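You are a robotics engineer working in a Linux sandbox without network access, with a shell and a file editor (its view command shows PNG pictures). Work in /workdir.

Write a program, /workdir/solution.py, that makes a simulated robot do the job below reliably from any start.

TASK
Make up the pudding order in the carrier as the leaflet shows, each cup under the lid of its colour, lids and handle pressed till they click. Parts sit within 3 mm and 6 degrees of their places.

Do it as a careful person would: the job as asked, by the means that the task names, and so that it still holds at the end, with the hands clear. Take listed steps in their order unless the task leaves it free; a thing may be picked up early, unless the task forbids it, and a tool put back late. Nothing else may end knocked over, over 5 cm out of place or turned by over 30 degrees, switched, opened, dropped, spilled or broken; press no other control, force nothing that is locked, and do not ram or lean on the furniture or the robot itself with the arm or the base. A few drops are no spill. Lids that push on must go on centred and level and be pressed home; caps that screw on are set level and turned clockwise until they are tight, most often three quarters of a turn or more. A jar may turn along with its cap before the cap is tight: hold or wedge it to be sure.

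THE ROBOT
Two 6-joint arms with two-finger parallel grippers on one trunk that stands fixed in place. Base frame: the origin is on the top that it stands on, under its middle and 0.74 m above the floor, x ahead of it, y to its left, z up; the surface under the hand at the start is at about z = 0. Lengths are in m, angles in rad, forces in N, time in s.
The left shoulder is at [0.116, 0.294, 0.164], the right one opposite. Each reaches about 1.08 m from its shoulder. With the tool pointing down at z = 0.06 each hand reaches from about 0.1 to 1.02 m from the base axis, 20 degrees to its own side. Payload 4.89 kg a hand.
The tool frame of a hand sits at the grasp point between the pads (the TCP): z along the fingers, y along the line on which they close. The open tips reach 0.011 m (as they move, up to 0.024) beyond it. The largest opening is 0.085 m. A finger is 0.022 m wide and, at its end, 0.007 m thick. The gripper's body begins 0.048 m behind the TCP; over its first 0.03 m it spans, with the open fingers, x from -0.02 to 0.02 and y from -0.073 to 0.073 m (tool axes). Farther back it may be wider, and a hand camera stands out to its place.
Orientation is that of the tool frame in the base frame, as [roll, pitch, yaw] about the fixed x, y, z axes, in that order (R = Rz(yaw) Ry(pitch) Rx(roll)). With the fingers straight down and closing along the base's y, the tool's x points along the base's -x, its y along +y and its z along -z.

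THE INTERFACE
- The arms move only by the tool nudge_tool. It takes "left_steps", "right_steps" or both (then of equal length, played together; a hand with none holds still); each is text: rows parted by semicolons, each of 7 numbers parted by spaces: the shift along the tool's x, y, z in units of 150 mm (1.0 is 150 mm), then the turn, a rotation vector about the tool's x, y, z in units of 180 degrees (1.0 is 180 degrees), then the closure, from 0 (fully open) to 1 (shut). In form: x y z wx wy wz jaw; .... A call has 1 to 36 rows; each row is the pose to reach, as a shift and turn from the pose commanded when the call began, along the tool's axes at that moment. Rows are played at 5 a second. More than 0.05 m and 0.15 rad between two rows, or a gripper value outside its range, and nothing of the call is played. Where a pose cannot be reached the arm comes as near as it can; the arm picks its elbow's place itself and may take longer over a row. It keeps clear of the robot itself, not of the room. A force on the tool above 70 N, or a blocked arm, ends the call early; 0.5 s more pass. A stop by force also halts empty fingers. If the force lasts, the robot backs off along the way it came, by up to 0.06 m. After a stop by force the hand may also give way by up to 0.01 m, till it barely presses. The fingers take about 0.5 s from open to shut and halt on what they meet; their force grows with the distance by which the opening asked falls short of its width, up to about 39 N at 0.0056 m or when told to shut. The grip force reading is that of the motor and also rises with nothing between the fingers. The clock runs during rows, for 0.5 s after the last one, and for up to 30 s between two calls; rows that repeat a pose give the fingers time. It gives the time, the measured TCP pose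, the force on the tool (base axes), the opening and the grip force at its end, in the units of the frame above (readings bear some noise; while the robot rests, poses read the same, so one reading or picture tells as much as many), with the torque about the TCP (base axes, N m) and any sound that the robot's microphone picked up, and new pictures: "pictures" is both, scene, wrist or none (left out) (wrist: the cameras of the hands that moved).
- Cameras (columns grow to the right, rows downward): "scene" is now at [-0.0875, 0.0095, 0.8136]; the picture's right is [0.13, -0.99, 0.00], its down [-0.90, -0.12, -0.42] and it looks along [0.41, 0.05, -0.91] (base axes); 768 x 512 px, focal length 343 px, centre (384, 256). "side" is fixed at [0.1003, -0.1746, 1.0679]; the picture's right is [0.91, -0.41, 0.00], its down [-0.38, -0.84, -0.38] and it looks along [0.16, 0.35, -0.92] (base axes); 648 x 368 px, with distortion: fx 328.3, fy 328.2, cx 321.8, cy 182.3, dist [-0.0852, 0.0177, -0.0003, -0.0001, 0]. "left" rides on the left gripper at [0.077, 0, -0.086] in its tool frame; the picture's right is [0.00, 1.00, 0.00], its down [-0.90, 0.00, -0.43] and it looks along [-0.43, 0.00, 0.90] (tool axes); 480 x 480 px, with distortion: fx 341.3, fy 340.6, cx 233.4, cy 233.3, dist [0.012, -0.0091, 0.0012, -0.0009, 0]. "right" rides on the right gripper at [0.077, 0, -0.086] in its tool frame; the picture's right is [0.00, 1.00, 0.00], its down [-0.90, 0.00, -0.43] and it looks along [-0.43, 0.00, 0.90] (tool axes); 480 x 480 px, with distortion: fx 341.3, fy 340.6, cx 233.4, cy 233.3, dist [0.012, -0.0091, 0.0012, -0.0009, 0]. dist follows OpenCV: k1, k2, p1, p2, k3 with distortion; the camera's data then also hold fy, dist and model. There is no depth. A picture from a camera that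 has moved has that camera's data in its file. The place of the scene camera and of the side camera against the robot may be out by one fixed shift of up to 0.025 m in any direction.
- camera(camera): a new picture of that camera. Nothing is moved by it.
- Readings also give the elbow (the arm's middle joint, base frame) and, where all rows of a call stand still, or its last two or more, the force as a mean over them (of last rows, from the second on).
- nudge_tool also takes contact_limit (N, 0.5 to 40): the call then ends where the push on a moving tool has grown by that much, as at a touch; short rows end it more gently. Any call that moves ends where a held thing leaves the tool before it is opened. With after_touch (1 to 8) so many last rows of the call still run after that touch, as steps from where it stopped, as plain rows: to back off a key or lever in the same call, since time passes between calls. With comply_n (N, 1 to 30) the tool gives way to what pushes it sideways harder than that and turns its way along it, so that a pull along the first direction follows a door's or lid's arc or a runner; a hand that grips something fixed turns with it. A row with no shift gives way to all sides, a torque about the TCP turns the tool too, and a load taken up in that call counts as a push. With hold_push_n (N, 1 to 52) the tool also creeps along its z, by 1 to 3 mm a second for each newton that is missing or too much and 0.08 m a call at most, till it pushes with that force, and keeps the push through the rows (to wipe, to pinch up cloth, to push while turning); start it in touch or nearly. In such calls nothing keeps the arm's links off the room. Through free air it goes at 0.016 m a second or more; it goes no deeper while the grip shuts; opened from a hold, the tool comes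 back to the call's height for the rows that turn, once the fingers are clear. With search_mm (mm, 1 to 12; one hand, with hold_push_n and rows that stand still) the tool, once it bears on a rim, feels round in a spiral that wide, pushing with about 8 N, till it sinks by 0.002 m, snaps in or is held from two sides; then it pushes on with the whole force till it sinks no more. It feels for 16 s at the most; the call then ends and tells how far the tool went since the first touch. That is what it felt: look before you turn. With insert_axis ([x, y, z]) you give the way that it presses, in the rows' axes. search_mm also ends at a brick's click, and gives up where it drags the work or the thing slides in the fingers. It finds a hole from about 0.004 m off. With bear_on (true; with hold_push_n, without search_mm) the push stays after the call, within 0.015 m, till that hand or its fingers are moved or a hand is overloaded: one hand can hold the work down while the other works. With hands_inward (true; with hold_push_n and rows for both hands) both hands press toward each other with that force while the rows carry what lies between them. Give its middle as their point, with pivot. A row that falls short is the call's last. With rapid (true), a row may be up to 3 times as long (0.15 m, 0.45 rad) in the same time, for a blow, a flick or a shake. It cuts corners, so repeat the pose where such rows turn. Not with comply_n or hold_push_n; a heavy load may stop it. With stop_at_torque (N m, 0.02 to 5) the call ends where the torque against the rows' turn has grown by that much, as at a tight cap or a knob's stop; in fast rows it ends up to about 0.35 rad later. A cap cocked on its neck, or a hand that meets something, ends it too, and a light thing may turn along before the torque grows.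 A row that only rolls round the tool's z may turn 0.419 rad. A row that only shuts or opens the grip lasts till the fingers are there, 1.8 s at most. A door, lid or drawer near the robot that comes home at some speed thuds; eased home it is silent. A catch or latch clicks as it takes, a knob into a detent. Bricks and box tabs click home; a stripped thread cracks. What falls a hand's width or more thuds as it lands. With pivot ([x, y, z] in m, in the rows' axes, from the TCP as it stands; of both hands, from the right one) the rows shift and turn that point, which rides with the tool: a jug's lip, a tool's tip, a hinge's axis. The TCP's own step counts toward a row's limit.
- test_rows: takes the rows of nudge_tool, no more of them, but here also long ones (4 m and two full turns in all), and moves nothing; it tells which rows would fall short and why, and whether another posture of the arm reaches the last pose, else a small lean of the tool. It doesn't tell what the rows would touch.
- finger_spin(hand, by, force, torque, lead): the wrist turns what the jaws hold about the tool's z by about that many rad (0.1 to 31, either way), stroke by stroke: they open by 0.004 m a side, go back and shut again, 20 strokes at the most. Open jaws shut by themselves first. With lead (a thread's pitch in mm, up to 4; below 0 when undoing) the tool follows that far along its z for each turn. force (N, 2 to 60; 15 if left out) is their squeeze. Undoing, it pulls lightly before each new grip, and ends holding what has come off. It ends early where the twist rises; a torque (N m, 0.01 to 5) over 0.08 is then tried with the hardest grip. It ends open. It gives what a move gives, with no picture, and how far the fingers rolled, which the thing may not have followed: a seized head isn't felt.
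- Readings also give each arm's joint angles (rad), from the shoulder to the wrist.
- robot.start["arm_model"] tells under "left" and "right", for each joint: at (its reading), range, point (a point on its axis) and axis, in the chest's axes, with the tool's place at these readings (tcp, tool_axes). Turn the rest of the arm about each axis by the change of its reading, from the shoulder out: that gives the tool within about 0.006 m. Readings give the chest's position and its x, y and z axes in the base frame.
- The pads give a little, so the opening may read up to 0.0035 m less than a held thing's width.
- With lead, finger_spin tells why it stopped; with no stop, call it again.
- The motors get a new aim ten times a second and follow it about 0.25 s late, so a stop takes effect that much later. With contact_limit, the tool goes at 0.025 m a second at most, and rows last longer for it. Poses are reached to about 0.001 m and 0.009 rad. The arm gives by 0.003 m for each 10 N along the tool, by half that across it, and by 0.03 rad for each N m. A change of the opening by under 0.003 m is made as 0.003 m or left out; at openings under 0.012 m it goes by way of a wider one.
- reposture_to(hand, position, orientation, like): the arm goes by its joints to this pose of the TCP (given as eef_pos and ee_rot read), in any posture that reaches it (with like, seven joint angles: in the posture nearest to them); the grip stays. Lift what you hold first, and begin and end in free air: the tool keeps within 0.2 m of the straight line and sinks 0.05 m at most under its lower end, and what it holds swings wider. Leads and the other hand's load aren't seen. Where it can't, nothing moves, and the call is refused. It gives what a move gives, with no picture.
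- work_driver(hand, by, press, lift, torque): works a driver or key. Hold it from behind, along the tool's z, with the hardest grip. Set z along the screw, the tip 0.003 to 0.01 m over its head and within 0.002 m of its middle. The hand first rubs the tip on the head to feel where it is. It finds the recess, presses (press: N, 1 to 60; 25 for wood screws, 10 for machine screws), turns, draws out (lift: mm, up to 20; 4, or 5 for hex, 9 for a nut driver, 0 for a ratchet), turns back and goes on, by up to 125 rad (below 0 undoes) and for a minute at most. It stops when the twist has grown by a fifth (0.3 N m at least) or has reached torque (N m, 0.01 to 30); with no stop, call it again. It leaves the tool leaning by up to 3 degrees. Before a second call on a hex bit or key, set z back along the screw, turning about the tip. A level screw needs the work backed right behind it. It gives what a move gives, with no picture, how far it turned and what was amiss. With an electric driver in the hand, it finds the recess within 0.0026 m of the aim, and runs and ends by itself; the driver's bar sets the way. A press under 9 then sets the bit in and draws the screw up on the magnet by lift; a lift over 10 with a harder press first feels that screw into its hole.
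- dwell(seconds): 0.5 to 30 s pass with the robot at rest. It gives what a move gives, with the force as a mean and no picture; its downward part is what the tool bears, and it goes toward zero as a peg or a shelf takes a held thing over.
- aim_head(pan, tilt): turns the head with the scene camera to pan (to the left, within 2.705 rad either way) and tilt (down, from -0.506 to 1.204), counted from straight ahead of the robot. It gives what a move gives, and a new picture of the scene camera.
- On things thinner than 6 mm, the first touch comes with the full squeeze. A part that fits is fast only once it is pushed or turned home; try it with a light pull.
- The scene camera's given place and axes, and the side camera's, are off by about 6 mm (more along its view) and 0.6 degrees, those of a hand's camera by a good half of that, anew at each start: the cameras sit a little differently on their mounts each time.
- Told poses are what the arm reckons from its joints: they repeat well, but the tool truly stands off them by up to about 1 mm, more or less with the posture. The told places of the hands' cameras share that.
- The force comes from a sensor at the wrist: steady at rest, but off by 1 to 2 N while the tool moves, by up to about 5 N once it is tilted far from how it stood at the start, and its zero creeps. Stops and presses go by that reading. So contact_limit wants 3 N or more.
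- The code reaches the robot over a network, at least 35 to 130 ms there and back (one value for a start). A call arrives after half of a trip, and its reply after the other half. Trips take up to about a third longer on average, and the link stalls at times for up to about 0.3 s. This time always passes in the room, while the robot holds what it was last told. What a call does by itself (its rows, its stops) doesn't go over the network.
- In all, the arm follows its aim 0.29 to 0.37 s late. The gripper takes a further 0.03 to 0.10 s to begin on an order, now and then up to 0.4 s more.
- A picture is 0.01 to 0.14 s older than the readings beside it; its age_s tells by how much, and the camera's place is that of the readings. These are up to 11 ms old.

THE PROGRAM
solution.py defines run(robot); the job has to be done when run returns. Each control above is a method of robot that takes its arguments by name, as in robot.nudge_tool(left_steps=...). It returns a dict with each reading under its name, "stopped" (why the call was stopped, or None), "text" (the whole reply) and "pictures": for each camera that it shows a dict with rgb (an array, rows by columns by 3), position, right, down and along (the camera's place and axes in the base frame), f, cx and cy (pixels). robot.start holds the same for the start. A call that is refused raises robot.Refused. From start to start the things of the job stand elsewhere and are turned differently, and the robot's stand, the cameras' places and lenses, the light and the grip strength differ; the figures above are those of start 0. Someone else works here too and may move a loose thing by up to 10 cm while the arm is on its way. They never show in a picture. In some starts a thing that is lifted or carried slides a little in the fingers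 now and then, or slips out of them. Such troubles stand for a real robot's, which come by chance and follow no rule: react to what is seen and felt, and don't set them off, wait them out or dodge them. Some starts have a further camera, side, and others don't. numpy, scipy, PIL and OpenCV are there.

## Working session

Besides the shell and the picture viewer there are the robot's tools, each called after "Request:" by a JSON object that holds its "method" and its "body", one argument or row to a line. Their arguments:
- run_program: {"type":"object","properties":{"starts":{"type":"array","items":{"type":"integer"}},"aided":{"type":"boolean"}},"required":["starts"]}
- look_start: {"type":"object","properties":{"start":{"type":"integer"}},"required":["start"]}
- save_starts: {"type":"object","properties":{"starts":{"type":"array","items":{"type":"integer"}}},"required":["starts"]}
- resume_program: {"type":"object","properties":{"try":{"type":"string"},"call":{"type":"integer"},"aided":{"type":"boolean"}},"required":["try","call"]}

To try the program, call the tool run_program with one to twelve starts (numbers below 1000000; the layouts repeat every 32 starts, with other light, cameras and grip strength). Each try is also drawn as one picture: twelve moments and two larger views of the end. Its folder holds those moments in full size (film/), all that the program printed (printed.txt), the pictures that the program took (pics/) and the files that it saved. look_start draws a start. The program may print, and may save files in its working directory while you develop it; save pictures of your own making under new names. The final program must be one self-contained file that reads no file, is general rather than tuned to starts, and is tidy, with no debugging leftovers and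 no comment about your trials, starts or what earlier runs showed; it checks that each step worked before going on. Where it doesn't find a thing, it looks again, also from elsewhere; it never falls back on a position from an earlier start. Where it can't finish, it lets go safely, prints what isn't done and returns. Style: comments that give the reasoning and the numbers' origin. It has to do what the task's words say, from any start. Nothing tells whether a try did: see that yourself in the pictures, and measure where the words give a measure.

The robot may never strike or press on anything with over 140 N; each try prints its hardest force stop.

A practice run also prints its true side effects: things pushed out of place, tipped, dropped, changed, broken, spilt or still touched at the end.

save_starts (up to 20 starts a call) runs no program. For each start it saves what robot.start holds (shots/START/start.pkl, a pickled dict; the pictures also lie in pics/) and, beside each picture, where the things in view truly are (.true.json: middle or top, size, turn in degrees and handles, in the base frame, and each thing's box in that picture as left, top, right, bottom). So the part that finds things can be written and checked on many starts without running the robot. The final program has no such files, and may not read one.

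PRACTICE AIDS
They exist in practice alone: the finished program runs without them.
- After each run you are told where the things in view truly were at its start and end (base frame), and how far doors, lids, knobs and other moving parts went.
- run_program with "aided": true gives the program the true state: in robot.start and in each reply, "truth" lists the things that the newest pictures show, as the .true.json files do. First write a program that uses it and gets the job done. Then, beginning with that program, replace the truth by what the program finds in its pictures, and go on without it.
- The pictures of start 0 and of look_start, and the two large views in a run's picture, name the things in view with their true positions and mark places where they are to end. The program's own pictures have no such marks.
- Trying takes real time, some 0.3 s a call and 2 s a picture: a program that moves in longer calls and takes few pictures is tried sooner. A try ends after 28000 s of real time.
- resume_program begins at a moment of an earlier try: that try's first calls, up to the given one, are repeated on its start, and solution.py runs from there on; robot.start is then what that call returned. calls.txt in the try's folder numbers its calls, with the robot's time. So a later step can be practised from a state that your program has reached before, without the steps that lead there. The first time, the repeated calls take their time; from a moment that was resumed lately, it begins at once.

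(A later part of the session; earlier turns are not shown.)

```bash
cd /workdir && ls && wc -l parts/* stub*.py devfoot.py fake.py && cat parts/a_geo.py parts/b_things.py
```

```text
an4.py
devfoot.py
e1.py
e2.py
e3.py
e4.py
explib.py
fake.py
g.py
kin0.py
m.py
mont.py
mont2.py
p.sh
parts
pics
runs
shots
solution.py
start0
stub.py
stub_eyes.py
v
  180 parts/a_geo.py
   98 parts/b_things.py
  229 parts/d_motion.py
  272 parts/e_task.py
    6 stub.py
   23 stub_eyes.py
   27 devfoot.py
   30 fake.py
  865 total
import itertools

import cv2
import numpy as np
from scipy.spatial.transform import Rotation

PI = np.pi
HANDS = ("left", "right")


# ----------------------------------------------------------------------------
# Poses: 4 x 4 matrices, singly or in stacks
# ----------------------------------------------------------------------------

def shift(x=0.0, y=0.0, z=0.0):
    x, y, z = np.broadcast_arrays(x, y, z)
    pose = np.tile(np.eye(4), x.shape + (1, 1))
    pose[..., :3, 3] = np.stack([x, y, z], -1)
    return pose


def turn(axis, angle):
    i, j = {"x": (1, 2), "y": (2, 0), "z": (0, 1)}[axis]
    pose = np.tile(np.eye(4), np.shape(angle) + (1, 1))
    pose[..., i, i] = pose[..., j, j] = np.cos(angle)
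    pose[..., j, i] = np.sin(angle)
    pose[..., i, j] = -np.sin(angle)
    return pose


def from_vector(vector):
    """The pose of a shift (first three numbers) and a rotation vector (last three)."""
    pose = shift(*vector[:3])
    pose[:3, :3] = Rotation.from_rotvec(vector[3:]).as_matrix()
    return pose


def to_vector(pose):
    return np.concatenate([pose[..., :3, 3], Rotation.from_matrix(pose[..., :3, :3]).as_rotvec()], -1)


def inverse(pose):
    return np.linalg.inv(pose)


def apply(pose, points):
    return points @ np.swapaxes(pose[..., :3, :3], -1, -2) + pose[..., None, :3, 3]


def norm(vectors):
    return np.sqrt(np.sum(np.square(vectors), -1))


def unit(vectors):
    return vectors / np.maximum(norm(vectors), 1e-12)[..., None]


def wrap(angle, period=2 * PI):
    return (angle + period / 2) % period - period / 2


def heading(pose):
    return np.arctan2(pose[..., 1, 0], pose[..., 0, 0])


def slant(pose):
    """The angle between a thing's own z axis and the vertical."""
    return np.arccos(np.clip(pose[..., 2, 2], -1, 1))


def downward(yaw=0.0, lean=0.0):
    """Fingers down. At yaw 0 the camera is on the robot's side; a positive lean raises it."""
    return turn("z", yaw) @ turn("y", PI + np.asarray(lean))


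def segment_distance(points, start, end):
    along = end - start
    share = np.sum((points - start) * along, -1) / np.maximum(np.sum(along * along, -1), 1e-12)
    return norm(points - start - np.clip(share, 0, 1)[..., None] * along)


# ----------------------------------------------------------------------------
# The robot's shape and kinematics
# ----------------------------------------------------------------------------

# Link lengths as robot.start["arm_model"] gives them: upper arm, forearm, the wrist's offset
# to the side, the link between the wrist's axes, and from there to the grasp point.
UPPER_ARM, FOREARM, WRIST_SIDE, WRIST_LINK, TOOL_LENGTH = 0.425, 0.392, 0.134, 0.1, 0.242
FULL_OPENING = 0.085
MIRROR = np.diag([1.0, -1.0, 1.0, 1.0])

# The post of the head as capsules (start, end, radius): foot, plate and pole.
HEAD_POST = [(np.array(start), np.array(end), radius) for start, end, radius in (
    ((0.0, 0.0, 0.0), (0.0, 0.0, 0.08), 0.047),
    ((0.045, 0.0, 0.125), (-0.09, 0.0, 0.125), 0.03),
    ((-0.01, 0.0, 0.13), (-0.12, 0.0, 0.8), 0.025))]


def tip_reach(opening):
    """How far the tips stand beyond the grasp point: they swing on a 57 mm link."""
    return np.sqrt(0.057 ** 2 - (opening / 2 - 0.0055) ** 2) - 0.0325


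def hand_balls(opening):
    """The gripper as balls (x, y, z, radius) in the tool frame, measured from side views."""
    inner, tip = opening / 2, tip_reach(opening)
    knuckle = np.array([0.0, 0.06, -0.072 - 0.3 * opening])
    joint = np.array([0.0, inner + 0.017, tip - 0.051])
    finger = [(x, inner + 0.0035, tip - 0.004, 0.004) for x in (-0.007, 0.0, 0.007)]
    finger += [(x, inner + 0.0065, tip - back, 0.0065)
               for x in (-0.005, 0.005) for back in (0.012, 0.022, 0.032)]
    finger += [(*(joint + share * (knuckle - joint)), 0.013) for share in (0, 0.33, 0.67, 1)]
    finger += [(0.0, inner / 2 + 0.013, tip / 2 - 0.06, 0.018), (0.0, 0.022, -0.075, 0.024)]
    finger = np.array(finger)
    body = [(0, 0, -0.115, 0.041), (0, 0, -0.145, 0.041),
            (0.083, 0, -0.099, 0.021), (0.055, 0, -0.112, 0.013),      # camera and its stalk
            (-0.042, 0, -0.097, 0.023), (-0.042, 0, -0.112, 0.023)]    # box at the back
    return np.vstack([finger, finger * [1, -1, 1, 1], body])


class Kinematics:
    """One arm in its usual posture: elbow up, wrist outward. The left mirrors the right."""

    def __init__(self, start, hand):
        model = start["arm_model"][hand]
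        self.shoulder = np.array(start["chest position"]) + model["point"][0]
        self.limits = np.delete(np.array(model["range"]), 2, 0)
        self.side = 1.0 if hand == "right" else -1.0

    def solve(self, tool):
        """Joint angles for tool poses, and each pose's distance (rad) from the joints' ends."""
        local = shift(*-self.shoulder) @ tool
        if self.side < 0:
            local = MIRROR @ local @ MIRROR
        wrist = local[..., :3, 3] - TOOL_LENGTH * local[..., :3, 2]
        out = np.sqrt(np.maximum(wrist[..., 0] ** 2 + wrist[..., 1] ** 2 - WRIST_SIDE ** 2, 1e-9))
        swing = wrap(np.arctan2(wrist[..., 1], wrist[..., 0]) - np.arctan2(WRIST_SIDE, out))
        rest = turn("z", -swing) @ local @ turn("y", PI)
        pitch = np.arctan2(rest[..., 0, 2], rest[..., 2, 2])
        sideways = np.arcsin(np.clip(-rest[..., 1, 2], -1, 1))
        roll = -np.arctan2(rest[..., 1, 0], rest[..., 1, 1])
        ahead = out - WRIST_LINK * np.cos(pitch)
        up = wrist[..., 2] + WRIST_LINK * np.sin(pitch)
        elbow = np.arccos(np.clip((ahead ** 2 + up ** 2 - UPPER_ARM ** 2 - FOREARM ** 2)
                                  / (2 * UPPER_ARM * FOREARM), -1, 1))
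        lift = np.arctan2(ahead, up) - np.arctan2(FOREARM * np.sin(elbow),
                                                  UPPER_ARM + FOREARM * np.cos(elbow))
        joints = np.stack([swing, lift, elbow, lift + elbow - pitch, PI / 2 - sideways, roll], -1)
        slack = np.minimum(joints - self.limits[:, 0], self.limits[:, 1] - joints).min(-1)
        # The singular postures count as ends too: wrist stretched, wrist over the base, arm straight.
        slack = np.minimum.reduce([slack, 1.25 - np.abs(sideways), 4 * (out - 0.05), elbow - 0.2])
        return joints, slack

    def links(self, joints):
        """Capsules (start, end, radius) from the pedestal out to the flange."""
        swing, lift, elbow, bend, twist, _ = np.moveaxis(joints, -1, 0)
        zero = np.zeros_like(swing)
        forward = np.stack([np.cos(swing), self.side * np.sin(swing), zero], -1)
        inward = np.stack([-np.sin(swing), self.side * np.cos(swing), zero], -1)
        up = np.stack([zero, zero, zero + 1], -1)

        def direction(angle):
            return np.sin(angle)[..., None] * forward + np.cos(angle)[..., None] * up

        pitch = lift + elbow - bend
        base = self.shoulder + 0 * up
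        at_elbow = base + UPPER_ARM * direction(lift)
        at_wrist = at_elbow + FOREARM * direction(lift + elbow)
        first = at_wrist + WRIST_SIDE * inward
        second = first + WRIST_LINK * direction(pitch + PI / 2)
        along = np.cos(twist)[..., None] * inward - np.sin(twist)[..., None] * direction(pitch)
        return [(base - 0.164 * up, base - 0.1 * up, 0.075),
                (base - 0.1 * up, base + 0.02 * up, 0.06),
                (base + 0.04 * inward, base + 0.158 * inward, 0.06),
                (base + 0.138 * inward, at_elbow + 0.138 * inward, 0.05),
                (at_elbow + 0.027 * inward, at_elbow + 0.147 * inward, 0.058),
                (at_elbow + 0.007 * inward, at_wrist + 0.007 * inward, 0.04),
                (at_wrist - 0.013 * inward, first, 0.042),
                (first - 0.1 * (second - first), second, 0.042),
                (second - 0.02 * along, second + 0.08 * along, 0.042)]


# ----------------------------------------------------------------------------
# The things of the job. Each one's frame has its origin under its middle when it stands upright.
# ----------------------------------------------------------------------------

# The carrier, with x along its labelled front and -y toward it, as measured in rectified pictures.
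CARRIER_HALF, CARRIER_TOP, CARRIER_FLOOR = 0.092, 0.03, 0.004
WELL_PITCH, WELL_RADIUS, SOCKET_RADIUS = 0.046, 0.0277, 0.014
SLOT_Y, SLOT_HALF = -0.077, 0.0115
CUP_HEIGHT, CUP_RADIUS = 0.06, 0.031
LID_SEAT = 0.06              # a lid that has clicked reaches 4 mm down over the rim
HANDLE_BAR = 0.112           # height of the bar's middle over the handle's foot

# The leaflet's steps 2 to 5 in their order, with the wells that its view from above gives them.
WELLS = {"yellow": (-1, 1), "green": (1, 1), "pink": (-1, -1), "brown": (1, -1)}

# Solids as rounded prisms: half width in x and in y, corner radius, bottom, top.
SOLIDS = {
    "carrier": [(CARRIER_HALF, CARRIER_HALF, 0.009, 0.0, CARRIER_TOP)],
    "cup": [(0.031, 0.031, 0.031, 0.03, 0.06), (0.027, 0.027, 0.027, 0.0, 0.03)],
    "lid": [(0.034, 0.034, 0.034, 0.0, 0.007), (0.027, 0.027, 0.027, 0.007, 0.016)],
    "spoons": [(0.0095, 0.0095, 0.001, 0.0, 0.055), (0.008, 0.007, 0.001, 0.055, 0.088)],
    "handle": [(0.012, 0.012, 0.012, 0.0, 0.032), (0.007, 0.007, 0.007, 0.032, 0.104),
               (0.04, 0.008, 0.002, 0.104, 0.12)],
    "holder": [(0.03, 0.03, 0.03, 0.0, 0.005), (0.018, 0.018, 0.018, 0.005, 0.02)],
    "leaflet": [(0.21, 0.0965, 0.001, 0.0, 0.265)],
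}
LEAFLET_LEAN = 0.61          # its sheet leans back by 35 degrees from the front edge of its box


def ring(radius, height, count):
    angle = np.arange(count) * 2 * PI / count
    return np.stack([radius * np.cos(angle), radius * np.sin(angle), np.full(count, height)], -1)


def with_radius(points, radius):
    return np.hstack([points, np.full((len(points), 1), radius)])


# What a carried thing takes up, as balls.
CARRIED = {
    "cup": with_radius(np.vstack([ring(0.014, 0.01, 8), ring(0.021, 0.05, 8)]), 0.012),
    "lid": with_radius(ring(0.027, 0.007, 12), 0.008),
    "spoons": with_radius(np.linspace((0, 0, 0.01), (0, 0, 0.08), 5), 0.013),
    "handle": with_radius(np.vstack([np.linspace((0, 0, 0.01), (0, 0, 0.1), 6),
                                     np.linspace((-0.032, 0, 0.112), (0.032, 0, 0.112), 4)]), 0.012),
}


class Thing:
    def __init__(self, kind, colour=None, seat=None):
        self.kind, self.colour = kind, colour
        self.name = f"{colour} {kind}" if colour else kind
        self.seat = seat         # where it belongs, in the carrier's frame
        self.pose = None         # in the base frame; None while its place is not known
        self.grip = None         # in the tool frame while it is held
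        self.seated = False

    def distance(self, points):
        """Signed distance of points from the thing's surface."""
        x, y, z = np.moveaxis(apply(inverse(self.pose), points), -1, 0)
        nearest = np.inf
        for half_x, half_y, corner, bottom, top in SOLIDS[self.kind]:
            dx, dy = np.abs(x) - half_x + corner, np.abs(y) - half_y + corner
            side = (np.hypot(np.maximum(dx, 0), np.maximum(dy, 0))
                    + np.minimum(np.maximum(dx, dy), 0) - corner)
            end = np.maximum(bottom - z, z - top)
            nearest = np.minimum(nearest, np.hypot(np.maximum(side, 0), np.maximum(end, 0))
                                 + np.minimum(np.maximum(side, end), 0))
        if self.kind == "leaflet":
            front = SOLIDS["leaflet"][0][1]
            nearest = np.maximum(nearest, z * np.sin(LEAFLET_LEAN) - (y + front) * np.cos(LEAFLET_LEAN))
        return nearest


class World:
    """What the robot believes about the table."""

    def __init__(self):
        self.carrier, self.leaflet, self.holder = Thing("carrier"), Thing("leaflet"), Thing("holder")
        wells = {colour: np.multiply(well, WELL_PITCH) for colour, well in WELLS.items()}
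        self.cups = {colour: Thing("cup", colour, shift(*at, CARRIER_FLOOR)) for colour, at in wells.items()}
        self.lids = {colour: Thing("lid", colour, shift(*at, LID_SEAT)) for colour, at in wells.items()}
        self.spoons = Thing("spoons", seat=shift(0, SLOT_Y, CARRIER_FLOOR))
        self.handle = Thing("handle", seat=shift(0, 0, CARRIER_FLOOR))
        self.parts = [*self.cups.values(), *self.lids.values(), self.spoons, self.handle]
        self.things = [self.carrier, self.leaflet, self.holder, *self.parts]

    def set_carrier(self, pose):
        self.carrier.pose = pose
        for part in self.parts:
            if part.seated:
                part.pose = pose @ part.seat

    def standing(self):
        """The things whose place is known and which no hand holds."""
        return [thing for thing in self.things if thing.pose is not None and thing.grip is None]
```

```bash
cd /workdir && cat parts/d_motion.py
```

```text
# ----------------------------------------------------------------------------
# Moving the arms
# ----------------------------------------------------------------------------

class Setback(Exception):
    """A step did not go as planned; it may be tried again."""


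# Gaps kept in planning. The controller refuses to come within about 28 mm of the big links.
LINK_GAP, POST_GAP, HAND_GAP, LEAFLET_GAP, JOINT_GAP = 0.033, 0.012, 0.006, 0.012, 0.13
TRAVEL_GAP = 0.012           # from the things on the table while travelling
CLOSE_GAP = 0.002            # from them on the last, slow stretch
ROW_SHIFT, ROW_TURN = 0.03, 0.12     # per row, well under the limits of 0.05 m and 0.15 rad


def tool_state(pose):
    """A tool pose as x, y, z, yaw and lean. The fingers always close along a level line."""
    yaw = np.arctan2(-pose[0, 1], pose[1, 1])
    along = turn("z", -yaw)[:3, :3] @ pose[:3, 2]
    return np.array([*pose[:3, 3], yaw, np.arctan2(-along[0], -along[2])])


def state_pose(state):
    x, y, z, yaw, lean = np.moveaxis(np.asarray(state, float), -1, 0)
    return shift(x, y, z) @ downward(yaw, lean)


def sweep(corners):
    """Tool poses, one to a row, through the given states, easing in and out at the ends."""
    corners = np.array(corners)
    steps = np.diff(corners, axis=0)
    rows = np.maximum(norm(steps[:, :3]) / ROW_SHIFT, norm(steps[:, 3:]) / ROW_TURN) + 1e-6
    marks = np.concatenate([[0], np.cumsum(rows)])
    count = int(np.ceil(marks[-1])) + 2
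    middle = np.arange(count) + 0.5
    progress = np.cumsum(np.minimum(1, np.minimum(middle, count - middle) / 2))
    progress *= marks[-1] / progress[-1]
    return state_pose(np.stack([np.interp(progress, marks, column) for column in corners.T], -1))


class Arm:
    def __init__(self, rig, hand):
        self.rig, self.hand = rig, hand
        self.kinematics = Kinematics(rig.reply, hand)
        self.aim = self.pose         # the pose last commanded; rows count from it
        self.opening = min(self.width, FULL_OPENING)
        self.load = None

    def reading(self, name):
        return self.rig.reply[f"{self.hand}_{name}"]

    @property
    def pose(self):
        pose = shift(*self.reading("eef_pos"))
        pose[:3, :3] = Rotation.from_euler("xyz", self.reading("ee_rot")).as_matrix()
        return pose

    @property
    def width(self):
        return self.reading("gripper_width")

    @property
    def force(self):
        return np.array(self.rig.reply.get(f"{self.hand}_mean force", self.reading("force")))

    @property
    def other(self):
        return next(arm for arm in self.rig.arms if arm is not self)

    # -- Planning --

    def clearance(self, poses, opening, gap, other=None, ignore=None, load=None):
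        """By how much (m) each tool pose keeps all its gaps; negative where it does not.

        other is the other arm's (pose, opening), or None to leave that arm out.
        load is (kind, grip) of a carried thing.
        """
        joints, slack = self.kinematics.solve(poses)
        links = self.kinematics.links(joints)
        shape = hand_balls(opening)
        if load:
            carried = CARRIED[load[0]]
            shape = np.vstack([shape, np.hstack([apply(load[1], carried[:, :3]), carried[:, 3:]])])
        centres, radii = [apply(poses, shape[:, :3])], [shape[:, 3]]
        for (start, end, radius), count in zip(links[:2:-1], (3, 4, 4, 9, 3, 8)):
            centres.append(np.moveaxis(np.linspace(start, end, count), 0, -2))
            radii.append(np.full(count, radius))
        centres, radii = np.concatenate(centres, -2), np.concatenate(radii)
        hand, with_wrist, everything = slice(len(shape)), slice(len(shape) + 11), slice(None)

        def from_capsule(capsule, part):
            start, end, radius = capsule
            distance = segment_distance(centres[:, part], start[..., None, :], end[..., None, :])
            return (distance - radii[part]).min(-1) - radius

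        gaps = [0.1 * (slack - JOINT_GAP), from_capsule(links[5], hand) - LINK_GAP]
        gaps += [from_capsule(link, with_wrist) - LINK_GAP for link in links[:4]]
        gaps += [from_capsule(capsule, with_wrist) - POST_GAP for capsule in HEAD_POST]
        gaps += [from_capsule(HEAD_POST[2], slice(with_wrist.stop, None)) - LINK_GAP]
        if other:
            their_joints, _ = self.other.kinematics.solve(other[0])
            gaps += [from_capsule(link, everything) - LINK_GAP
                     for link in self.other.kinematics.links(their_joints)]
            theirs = hand_balls(other[1])
            their_centres = apply(other[0], theirs[:, :3])
            near = (norm(centres - other[0][:3, 3]) < 0.25).any(-1)
            apart = np.full(len(poses), np.inf)
            apart[near] = (norm(centres[near][:, :, None] - their_centres)
                           - radii[:, None] - theirs[:, 3]).min((1, 2)) - HAND_GAP
            gaps.append(apart)
        for thing in self.rig.world.standing():
            if thing is not ignore:
                wanted = gap + (LEAFLET_GAP if thing.kind == "leaflet" else 0)
                gaps.append((thing.distance(centres) - radii).min(-1) - wanted)
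        # The room: the table (which the tips may graze), the wall behind the leaflet, and what
        # stands on the benches to either side, none of it taller than the leaflet.
        x, y, z = np.moveaxis(centres, -1, 0)
        benches = np.maximum(np.minimum(0.7 - np.abs(y), np.maximum(0.5 - x, 0.6 - np.abs(y))), z - 0.3)
        tips = radii < 0.007
        room = np.minimum.reduce([z + np.where(tips, 0.02, -0.01), 0.74 - x, benches])
        gaps.append((room - radii).min(-1))
        return np.minimum.reduce(gaps)

    def route(self, start, goal, opening, other, load=None):
        """Tool poses that lead clear from start to goal, or None. Straight if that will do,
        else by way of corners spread over the space above the table."""
        first, last = tool_state(start), tool_state(goal)
        ends = np.array([start, goal])
        needed = min(0, self.clearance(ends, opening, TRAVEL_GAP, other, load=load).min()) - 0.002
        # The wrist cannot turn through its end stop, so its angles at both ends give the way round.
        joints, _ = self.kinematics.solve(ends)
        change = self.kinematics.side * (np.diff(joints[:, 0]) - np.diff(joints[:, 5]))[0]
        last[3] = first[3] + change + wrap(last[3] - first[3] - change)

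        def clear(corners):
            poses = sweep(corners)
            roll = self.kinematics.solve(np.concatenate([[start], poses]))[0][:, 5]
            if np.abs(np.diff(roll)).max() > 1:
                return None
            return poses if self.clearance(poses, opening, TRAVEL_GAP, other, load=load).min() > needed else None

        poses = clear([first, last])
        chance = np.random.default_rng(0)
        for attempt in range(160):
            if poses is not None:
                break
            count = 1 if attempt < 40 else 2
            shares = np.sort(chance.uniform(0, 1, (count, 1)), 0)
            corners = first + shares * (last - first)
            spread = min(1, 0.25 + attempt % 40 / 30)
            corners[:, :2] += spread * chance.uniform(-0.2, 0.2, (count, 2))
            corners[:, 2] += spread * chance.uniform(0, 0.2, count)
            corners[:, 3] += spread * chance.uniform(-0.6, 0.6, count)
            if self.clearance(state_pose(corners), opening, TRAVEL_GAP, other, load=load).min() > needed:
                poses = clear([first, *corners, last])
        return poses

    # -- Acting --

    def play(self, poses, **options):
        """Runs through the tool poses; returns whether the call was stopped on the way."""
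        poses = np.array(poses)
        while len(poses):
            rows = to_vector(inverse(self.aim) @ poses[:36])
            # A rotation vector wraps at half a turn, so a call ends before that.
            far = np.flatnonzero(norm(rows[:, 3:]) > 2.8)
            rows = rows[:far[0]] if len(far) else rows
            closure = np.clip(1 - self.opening / FULL_OPENING, 0, 1)
            text = ";".join(" ".join(f"{value:.5f}" for value in (*row[:3] / 0.15, *row[3:] / PI, closure))
                            for row in rows)
            reply = self.rig.call("nudge_tool", **{f"{self.hand}_steps": text}, **options)
            if any("out of reach" in key for key in reply):
                self.aim = self.pose
                raise Setback(f"the {self.hand} arm fell short of a pose")
            if reply["stopped"]:
                self.aim = self.pose
                return True
            self.aim, poses = poses[len(rows) - 1], poses[len(rows):]
        return False

    def follow(self, poses):
        if self.play([*poses, poses[-1]]):
            raise Setback(f"the {self.hand} arm was stopped: {self.rig.reply['stopped']}")

    def straight(self, goal):
        first, last = tool_state(self.aim), tool_state(goal)
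        last[3] = first[3] + wrap(last[3] - first[3])
        self.follow(sweep([first, last]))

    def travel(self, goal):
        load = (self.load.kind, self.load.grip) if self.load else None
        poses = self.route(self.aim, goal, self.width, (self.other.aim, self.other.width), load)
        if poses is None:
            raise Setback(f"the {self.hand} arm has no clear way")
        self.follow(poses)

    def feel_to(self, goal, limit):
        """Creeps straight to the goal; returns whether a push of limit newtons ended it sooner."""
        step = to_vector(inverse(self.aim) @ goal)
        count = int(max(norm(step[:3]) / 0.004, norm(step[3:]) / 0.03)) + 1
        poses = [self.aim @ from_vector(step * (row + 1) / count) for row in range(count)]
        return self.play(poses, contact_limit=limit)

    def jaws(self, opening):
        self.opening = opening
        self.play([self.aim] * 3)


class Rig:
    """The robot with its latest reply, its two arms and what it has heard."""

    def __init__(self, robot, world):
        self.robot, self.world = robot, world
        self.reply = robot.start
        self.heard = []
        self.arms = [Arm(self, hand) for hand in HANDS]

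    def call(self, name, **arguments):
        try:
            reply = getattr(self.robot, name)(**arguments)
        except self.robot.Refused as refusal:
            raise Setback(f"{name} was refused: {refusal}") from refusal
        if "left_eef_pos" in reply:
            self.reply = reply
        if reply.get("heard"):
            self.heard.append(str(reply["heard"]))
        return reply
```

```bash
cd /workdir && cat parts/e_task.py stub.py stub_eyes.py devfoot.py fake.py
```

```text
# ----------------------------------------------------------------------------
# The job
# ----------------------------------------------------------------------------

# How each kind is taken: the jaws' opening on the way in, the width that they meet, the opening
# asked in the grip, the height of the tips' ends in the thing's frame, and the leans allowed.
# The thin cup is squeezed by 2 mm only, which is about 20 N.
GRIPS = {
    "cup": dict(open=0.08, width=0.061, shut=0.057, tips=0.04, leans=(0.0, 0.2, 0.4, 0.6)),
    "lid": dict(open=0.07, width=0.0525, shut=0.048, tips=0.0085, leans=(0.0, 0.15, 0.3)),
    "spoons": dict(open=0.034, width=0.0135, shut=0.008, tips=0.07, leans=(0.0, 0.2, 0.4, 0.6, 0.8)),
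    "handle": dict(open=0.04, width=0.0155, shut=0.0, tips=0.098, leans=(0.0,)),
}
SAFE_HEIGHT = 0.105          # over the spoon pack, the tallest loose thing, wherever it may stand
STEM_HOLD = 0.058            # where a lying handle is taken: halfway up its stem


def raised(poses, height):
    return shift(0, 0, height) @ poses


def upright_grasps(kind, lean):
    """Tool poses in the frame of an upright thing."""
    grip = GRIPS[kind]
    yaws = np.arange(24) * PI / 12 if kind in ("cup", "lid") else np.array([0, PI])
    # The pads meet the thing 8 mm from their ends; a leaning tool turns about that point.
    return (shift(0, 0, grip["tips"] + 0.008) @ downward(yaws, lean)
            @ shift(0, 0, 0.008 - tip_reach(grip["width"])))


class Job:
    def __init__(self, robot):
        self.world = World()
        self.rig = Rig(robot, self.world)
        self.eyes = Eyes(self.rig, self.world)

    # -- Keeping the idle arm out of the way --

    @staticmethod
    def rests(arm):
        """High poses for an idle arm: swung outward by several angles."""
        side = arm.kinematics.side
        return [shift(*arm.kinematics.shoulder[:2]) @ turn("z", side * swing)
                @ shift(out, side * WRIST_SIDE, height) @ downward()
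                for swing, out, height in ((-0.8, 0.42, 0.42), (-1.45, 0.42, 0.42), (-0.3, 0.36, 0.5),
                                           (0.0, 0.3, 0.58), (0.35, 0.36, 0.6))]

    def make_room(self, arm, stops, opening):
        """Finds a rest for the other arm from which arm can visit the stops, each a
        (hover pose, working pose, load on the way there), and takes it. Returns whether it did."""
        idle = arm.other
        for rest in [idle.aim] * (idle.aim[2, 3] > 0.35) + self.rests(idle):
            other = (rest, idle.width)
            poses = np.array([pose for stop in stops for pose in stop[:2]])
            if arm.clearance(poses, opening, -1, other).min() < 0:
                continue
            at = arm.aim
            for hover, _, load in stops:
                if arm.route(at, hover, opening, other, load) is None:
                    break
                at = hover
            else:
                if rest is not idle.aim:
                    if idle.route(idle.aim, rest, idle.width, (arm.aim, arm.width)) is None:
                        continue
                    idle.travel(rest)
                return True
        return False

    # -- Choosing grasps --

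    def rate(self, arm, poses, lift, opening, part):
        """How good working poses are, each with its hover pose: -inf where they will not do."""
        room = np.minimum(arm.clearance(poses, opening, CLOSE_GAP, ignore=part),
                          arm.clearance(raised(poses, lift), opening, TRAVEL_GAP, ignore=part))
        room = np.minimum(room, arm.clearance(raised(poses, lift / 2), opening, CLOSE_GAP, ignore=part))
        roll = arm.kinematics.solve(poses)[0][:, 5]
        return np.where(room > 0, np.minimum(room, 0.02) / 0.02 - 0.08 * np.abs(roll), -np.inf)

    def seat_choices(self, arm, part, grasps):
        """The working poses over a part's seat for these grasps, and their rating."""
        seat = self.world.carrier.pose @ part.seat
        poses = seat @ grasps
        rating = self.rate(arm, poses, self.hover_lift(part, seat), GRIPS[part.kind]["width"] + 0.012, part)
        if part.kind in ("cup", "lid"):
            # With the camera over the carrier's middle, most of the carrier shows beside the load.
            rating += 0.6 * poses[:, :2, 0] @ unit(self.world.carrier.pose[:2, 3] - seat[:2, 3])
        return poses, rating

    @staticmethod
    def hover_lift(part, pose):
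        """How far a part is lifted from this pose to travel."""
        return max(SAFE_HEIGHT - pose[2, 3], 0.06)

    def plan_transfer(self, part):
        """Picks an arm and a grasp for an upright part and clears the way. Returns the arm and
        the grasp in the part's frame."""
        grip, options = GRIPS[part.kind], []
        seat = self.world.carrier.pose @ part.seat
        lift = self.hover_lift(part, part.pose)
        for arm, size, sign in itertools.product(self.rig.arms, grip["leans"], (1, -1)):
            if size == 0 and sign < 0:
                continue
            grasps = upright_grasps(part.kind, sign * size)
            taking = self.rate(arm, part.pose @ grasps, lift, grip["open"], part)
            if taking.max() == -np.inf:
                continue
            poses, seating = self.seat_choices(arm, part, grasps)
            far = max(norm(part.pose[:2, 3] - arm.kinematics.shoulder[:2]) - 0.5, 0)
            for i, j in itertools.product(np.argsort(-taking)[:9:4], np.argsort(-seating)[:1]):
                options.append((taking[i] + seating[j] - 3 * size - 2 * far, arm, grasps[i], poses[j]))
        for rating, arm, grasp, seat_pose in sorted(options, key=lambda option: -option[0])[:12]:
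            pose = part.pose @ grasp
            stops = [(raised(pose, lift), pose, None),
                     (raised(seat_pose, self.hover_lift(part, seat)), seat_pose, None)]
            if rating > -np.inf and self.make_room(arm, stops, grip["open"]):
                return arm, grasp
        raise Setback(f"no arm can bring the {part.name} to its place")

    def plan_hand_over(self, part):
        """The handle lies flat. One hand takes it by the stem and stands it up in the air; the
        other takes its bar from above. Returns both arms, the grasp, and their meeting poses."""
        options = []
        for arm, flip, lean in itertools.product(self.rig.arms, (0, PI), (0.0, 0.3, -0.3, 0.6, -0.6)):
            stem = part.pose @ shift(0, 0, STEM_HOLD)
            pose = (shift(*stem[:3, 3]) @ downward(heading(stem) + PI / 2 + flip, lean)
                    @ shift(0, 0, stem[2, 3] - 0.002 - 0.008 * abs(lean) - tip_reach(0.014)))
            rating = self.rate(arm, pose[None], SAFE_HEIGHT, GRIPS["handle"]["open"], part)[0]
            # Leaning toward the bar, the fingers would lie on it.
            if rating > -np.inf and (pose[:3, 2] @ part.pose[:3, 2] > -0.35):
                options.append((rating - abs(lean), arm, pose))
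        bar_grasps = upright_grasps("handle", 0.0)
        x, y, z, yaw = (grid.ravel() for grid in np.meshgrid(
            (0.22, 0.3, 0.38), (-0.26, -0.16, -0.06, 0.06, 0.16, 0.26), (0.13, 0.18, 0.24), np.arange(12) * PI / 6))
        places = shift(x, y, z) @ turn("z", yaw)
        for _, giver, pose in sorted(options, key=lambda option: -option[0]):
            taker, grasp = giver.other, inverse(part.pose) @ pose
            room = giver.clearance(places @ grasp, 0.014, TRAVEL_GAP, ignore=part)
            # Low down and away from the carrier, a fall would do the least harm.
            beside = np.minimum(norm(places[:, :2, 3] - self.world.carrier.pose[:2, 3]), 0.2)
            rating = np.where(room > 0, np.minimum(room, 0.02) * 40 + 6 * beside - 6 * z, -np.inf)
            for index in np.argsort(-rating)[:40]:
                if rating[index] == -np.inf:
                    break
                giving = places[index] @ grasp
                takings = places[index] @ bar_grasps
                room = np.minimum(*(taker.clearance(poses, GRIPS["handle"]["open"], TRAVEL_GAP, (giving, 0.04))
                                    for poses in (takings, raised(takings, 0.06))))
                taking = takings[room.argmax()]
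                away = giving @ shift(0, 0, -0.06)
                if (room.max() > 0.002
                        and giver.clearance(away[None], 0.04, TRAVEL_GAP, (taking, 0.016), part)[0] > 0
                        and self.make_room(giver, [(raised(pose, SAFE_HEIGHT), pose, None),
                                                   (giving, giving, ("handle", inverse(grasp)))], 0.04)):
                    return giver, grasp, giving, taking
        raise Setback("no way was found to stand the handle up")

    # -- Taking and bringing --

    def take(self, arm, part, grasp):
        grip = GRIPS[part.kind]
        expected = part.pose
        arm.opening = grip["open"]
        arm.travel(raised(expected @ grasp, self.hover_lift(part, expected)))
        self.eyes.check(arm, part)
        if part.pose is None or norm(part.pose[:3, 3] - expected[:3, 3]) > 0.02:
            raise Setback(f"the {part.name} is not where it was")
        if part.kind in ("cup", "lid"):
            part.pose = shift(*part.pose[:3, 3]) @ turn("z", heading(expected))
        pose = part.pose @ grasp
        hover = raised(pose, self.hover_lift(part, expected))
        arm.straight(hover)
        if arm.feel_to(pose, 4):
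            raise Setback(f"the fingers met something on the way to the {part.name}")
        self.eyes.check(arm, part)
        arm.jaws(grip["shut"])
        part.grip = inverse(arm.pose) @ part.pose
        arm.load = part
        arm.straight(hover)
        self.eyes.check(arm, part)

    def bring(self, arm, part):
        """Carries a held part over its seat; returns the tool pose that would seat it."""
        spins = turn("z", np.arange(24) * PI / 12 if part.kind in ("cup", "lid") else np.array([0, PI]))
        poses, rating = self.seat_choices(arm, part, spins @ inverse(part.grip))
        best = rating.argmax()
        seat = self.world.carrier.pose @ part.seat
        arm.travel(raised(poses[best], self.hover_lift(part, seat)))
        self.eyes.check(arm, part)
        return self.world.carrier.pose @ part.seat @ spins[best] @ inverse(part.grip)

    def let_go(self, arm, part):
        arm.jaws(GRIPS[part.kind]["width"] + 0.012)
        arm.load, part.grip = None, None

    def seat(self, arm, part):
        pose = self.bring(arm, part)
        hover = arm.aim
        arm.straight(raised(pose, 0.036 if part.kind != "lid" else 0.015))
        touched = arm.feel_to(raised(pose, -0.003), 4)
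        print(part.name, "touch", touched, "height", arm.pose[2, 3] - pose[2, 3], "xy", arm.pose[:2, 3] - pose[:2, 3], arm.force)
        if part.kind in ("lid", "handle"):
            self.rig.heard.clear()
            for _ in range(12):
                arm.play([raised(arm.aim, -0.002)] * 3)
                print("   press", round(arm.pose[2, 3] - pose[2, 3], 4), arm.force, self.rig.heard)
                if self.rig.heard or arm.force[2] > 48:
                    break
            arm.play([shift(0, 0, arm.pose[2, 3] - arm.aim[2, 3]) @ arm.aim] * 2)
        self.let_go(arm, part)
        part.seated = True
        self.world.set_carrier(self.world.carrier.pose)
        arm.straight(hover)
        self.eyes.check(arm, part)

    def place(self, part):
        if part.kind == "handle":
            giver, grasp, giving, taking = self.plan_hand_over(part)
            print("hand over", giver.hand, tool_state(part.pose @ grasp), tool_state(giving), tool_state(taking))
            self.take(giver, part, grasp)
            giver.travel(giving)
            arm = giver.other
            arm.opening = GRIPS["handle"]["open"]
            arm.travel(raised(taking, 0.06))
            self.eyes.check(giver, part)
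            self.eyes.check(arm, part)
            pose = giver.pose @ part.grip
            grasps = pose @ upright_grasps("handle", 0.0)
            taking = state_pose(tool_state(grasps[np.argmax(grasps[:, :3, 0] @ taking[:3, 0])]) * [1, 1, 1, 1, 0])
            print("touch", arm.feel_to(taking, 4))
            self.eyes.check(arm, part)
            arm.jaws(0.0)
            print("taken", arm.width, arm.force, giver.force)
            giver.jaws(0.04)
            giver.load, arm.load = None, part
            part.grip = inverse(arm.pose) @ pose
            giver.straight(giver.aim @ shift(0, 0, -0.06))
            self.eyes.check(giver, part)
            self.eyes.check(arm, part)
            giver.travel(self.rests(giver)[0])
        else:
            arm, grasp = self.plan_transfer(part)
            print(part.name, arm.hand, tool_state(part.pose @ grasp))
            self.take(arm, part, grasp)
        self.seat(arm, part)

    def do(self):
        for arm in self.rig.arms:
            arm.straight(raised(arm.aim, max(0.42 - arm.aim[2, 3], 0)))
        self.eyes.survey(self)
        for part in self.world.parts:
            for _ in range(3):
                try:
                    self.place(part)
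                    break
                except Setback as setback:
                    print("SETBACK", setback)
                    for arm in self.rig.arms:
                        if arm.load:
                            self.eyes.check(arm, part)
                            print("width", arm.width)
                            self.let_go(arm, part)
                        arm.straight(raised(arm.aim, max(0.2 - arm.aim[2, 3], 0)))
                    self.eyes.survey(self)
        for arm in self.rig.arms:
            arm.travel(self.rests(arm)[0])


def run(robot):
    Job(robot).do()

NAMES={'cup carrier':'carrier','mango pudding cup':'yellow cup','matcha pudding cup':'green cup','berry pudding cup':'pink cup','cocoa pudding cup':'brown cup','spoon pack':'spoons','carrier handle':'handle','order leaflet':'leaflet','handle holder':'holder',**{c+' pudding lid':c+' lid' for c in ('yellow','green','pink','brown')}}
def true_pose(t):
    T=shift(*t['centre'])@turn('z',np.radians(t['yaw']))
    if t['name']=='carrier handle' and t['tilt']>60: T=T@turn('x',np.radians(t['tilt']))
    return T@shift(0,0,-t['size'][2]/2)
class Eyes:
    def __init__(s,rig,world): s.rig=rig;s.world=world;s.take(rig.reply)
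    def take(s,reply,show=None):
        by={t.name:t for t in s.world.things}
        for t in reply['truth']:
            th=by[NAMES[t['name']]];T=true_pose(t)
            if th is show:
                arm=[a for a in s.rig.arms if a.load is th]
                if arm: 
                    d=(T@shift(0,0,t['size'][2]/2))[:3,3]-(arm[0].pose@th.grip@shift(0,0,t['size'][2]/2))[:3,3]
                    print('      held',th.name,'off',np.round(arm[0].pose[:3,:3].T@d*1000,1),'tilt',t['tilt'],'w',arm[0].width, '<<<<< SLID' if norm(d)>.002 else '')
                    if t['tilt']<3: th.grip=inverse(arm[0].pose)@shift(*d)@arm[0].pose@th.grip
                elif th.seated: print('      seated',th.name,np.round(to_vector(inverse(s.world.carrier.pose@th.seat)@T)[:3]*1000,1),'yaw',round(np.degrees(wrap(heading(T)-heading(s.world.carrier.pose),PI))),'tilt',t['tilt'])
            if th.grip is None and not th.seated:
                if th.pose is not None and norm(th.pose[:3,3]-T[:3,3])>.004: print('      MOVED',th.name,th.pose[:3,3],T[:3,3],'tilt',t['tilt'],'time',s.rig.reply['time'],[a.pose[:3,3] for a in s.rig.arms])
                th.pose=T
        s.world.set_carrier(s.world.carrier.pose)
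    def check(s,arm,part): s.take(s.rig.call('camera',camera=arm.hand),part)
    def survey(s,job):
        for k,views in enumerate((((.42,.40,.42,PI/2,.2),(.42,-.40,.42,-PI/2,.2)),((.36,.2,.40,0,.2),(.36,-.2,.40,0,.2)))):
            for arm,v in zip(s.rig.arms,views): arm.travel(state_pose(v))
            for c in ('scene','left','right'): s.take(s.rig.call('camera',camera=c))
            if all(p.pose is not None for p in s.world.parts): break

import pickle as _pk, traceback as _tb
np.set_printoptions(precision=4,suppress=True,linewidth=200)
class _Proxy:
    def __init__(s,robot): s.r=robot;s.start=robot.start;s.Refused=robot.Refused;s.log=[];s.job=None;s.n=0;s.rec('start',{},robot.start)
    def rec(s,name,kw,r):
        e={k:v for k,v in r.items() if k not in('pictures','text')}
        e['call']=(s.n,name,{k:v for k,v in kw.items() if not k.endswith('_steps')})
        e['pictures']={c:{**p,'rgb':None} for c,p in r.get('pictures',{}).items()}
        if e['pictures'] and s.job: e['belief']={t.name:(t.pose,t.grip,t.seated) for t in s.job.world.things}; e['loads']={a.hand:a.load and a.load.name for a in s.job.rig.arms}
        s.log.append(e)
        if r.get('heard') or (r.get('stopped') and 'as was asked' not in r['stopped']) or any('out of reach' in k for k in r): print('   [call',s.n,'t',r.get('time'),'heard',r.get('heard'),'|',r.get('stopped'),[v for k,v in r.items() if 'out of reach' in k],']')
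    def __getattr__(s,name):
        f=getattr(s.r,name)
        def g(**kw):
            r=f(**kw); s.n+=1; s.rec(name,kw,r); return r
        return g
_init=Job.__init__
def _init2(self,robot):
    _init(self,robot); robot.job=self
Job.__init__=_init2
_run=run
def run(robot):
    p=_Proxy(robot)
    try: _run(p)
    except Exception: print(_tb.format_exc())
    finally: _pk.dump(p.log,open('log.pkl','wb'))
# kinematic stand-in for the robot: checks planning without the simulator
import pickle,json,sys,time,numpy as np
src=''.join(open(f).read() for f in ('parts/a_geo.py','parts/b_things.py','parts/d_motion.py','stub.py','stub_eyes.py','parts/e_task.py'))
exec(src)
np.set_printoptions(precision=2,suppress=True,linewidth=200)
class Fake:
    class Refused(Exception): pass
    def __init__(s,n):
        s.start=pickle.load(open(f'shots/{n}/start.pkl','rb'));s.st=dict(s.start)
        s.start['truth']=json.load(open(f'shots/{n}/pics/000_scene.true.json'))['things'];s.st['truth']=[];s.rows=0
    def camera(s,camera): return dict(s.st)
    def nudge_tool(s,**k):
        for h in HANDS:
            if h+'_steps' in k:
                R=np.array([[float(x) for x in r.split()] for r in k[h+'_steps'].split(';')]);assert len(R)<=36;s.rows+=len(R)+5
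                T=shift(*s.st[h+'_eef_pos']);T[:3,:3]=Rotation.from_euler('xyz',s.st[h+'_ee_rot']).as_matrix();P=T
                for r in R:
                    N=T@from_vector(np.r_[r[:3]*.15,r[3:6]*PI]);v=to_vector(inverse(P)@N);assert norm(v[:3])<.05 and norm(v[3:])<.15,v;P=N
                s.st[h+'_eef_pos']=P[:3,3];s.st[h+'_ee_rot']=Rotation.from_matrix(P[:3,:3]).as_euler('xyz');s.st[h+'_gripper_width']=max(.014,.085*(1-R[-1,6]))
        s.st['heard']='x'
        return dict(s.st)
_p=print
def print(*a):
    if not any(w in str(a) for w in('touch','press','taken')): _p('  ',*a)
for n in map(int,sys.argv[1:]):
    t=time.time();f=Fake(n);_p('START',n);j=Job(f)
    j.world.parts=[p for p in j.world.parts if p.pose is not None]
    try:j.do()
    except Setback as e:_p('FAIL',e)
    _p('  cpu',round(time.time()-t,1),'sim',f.rows/5)
```

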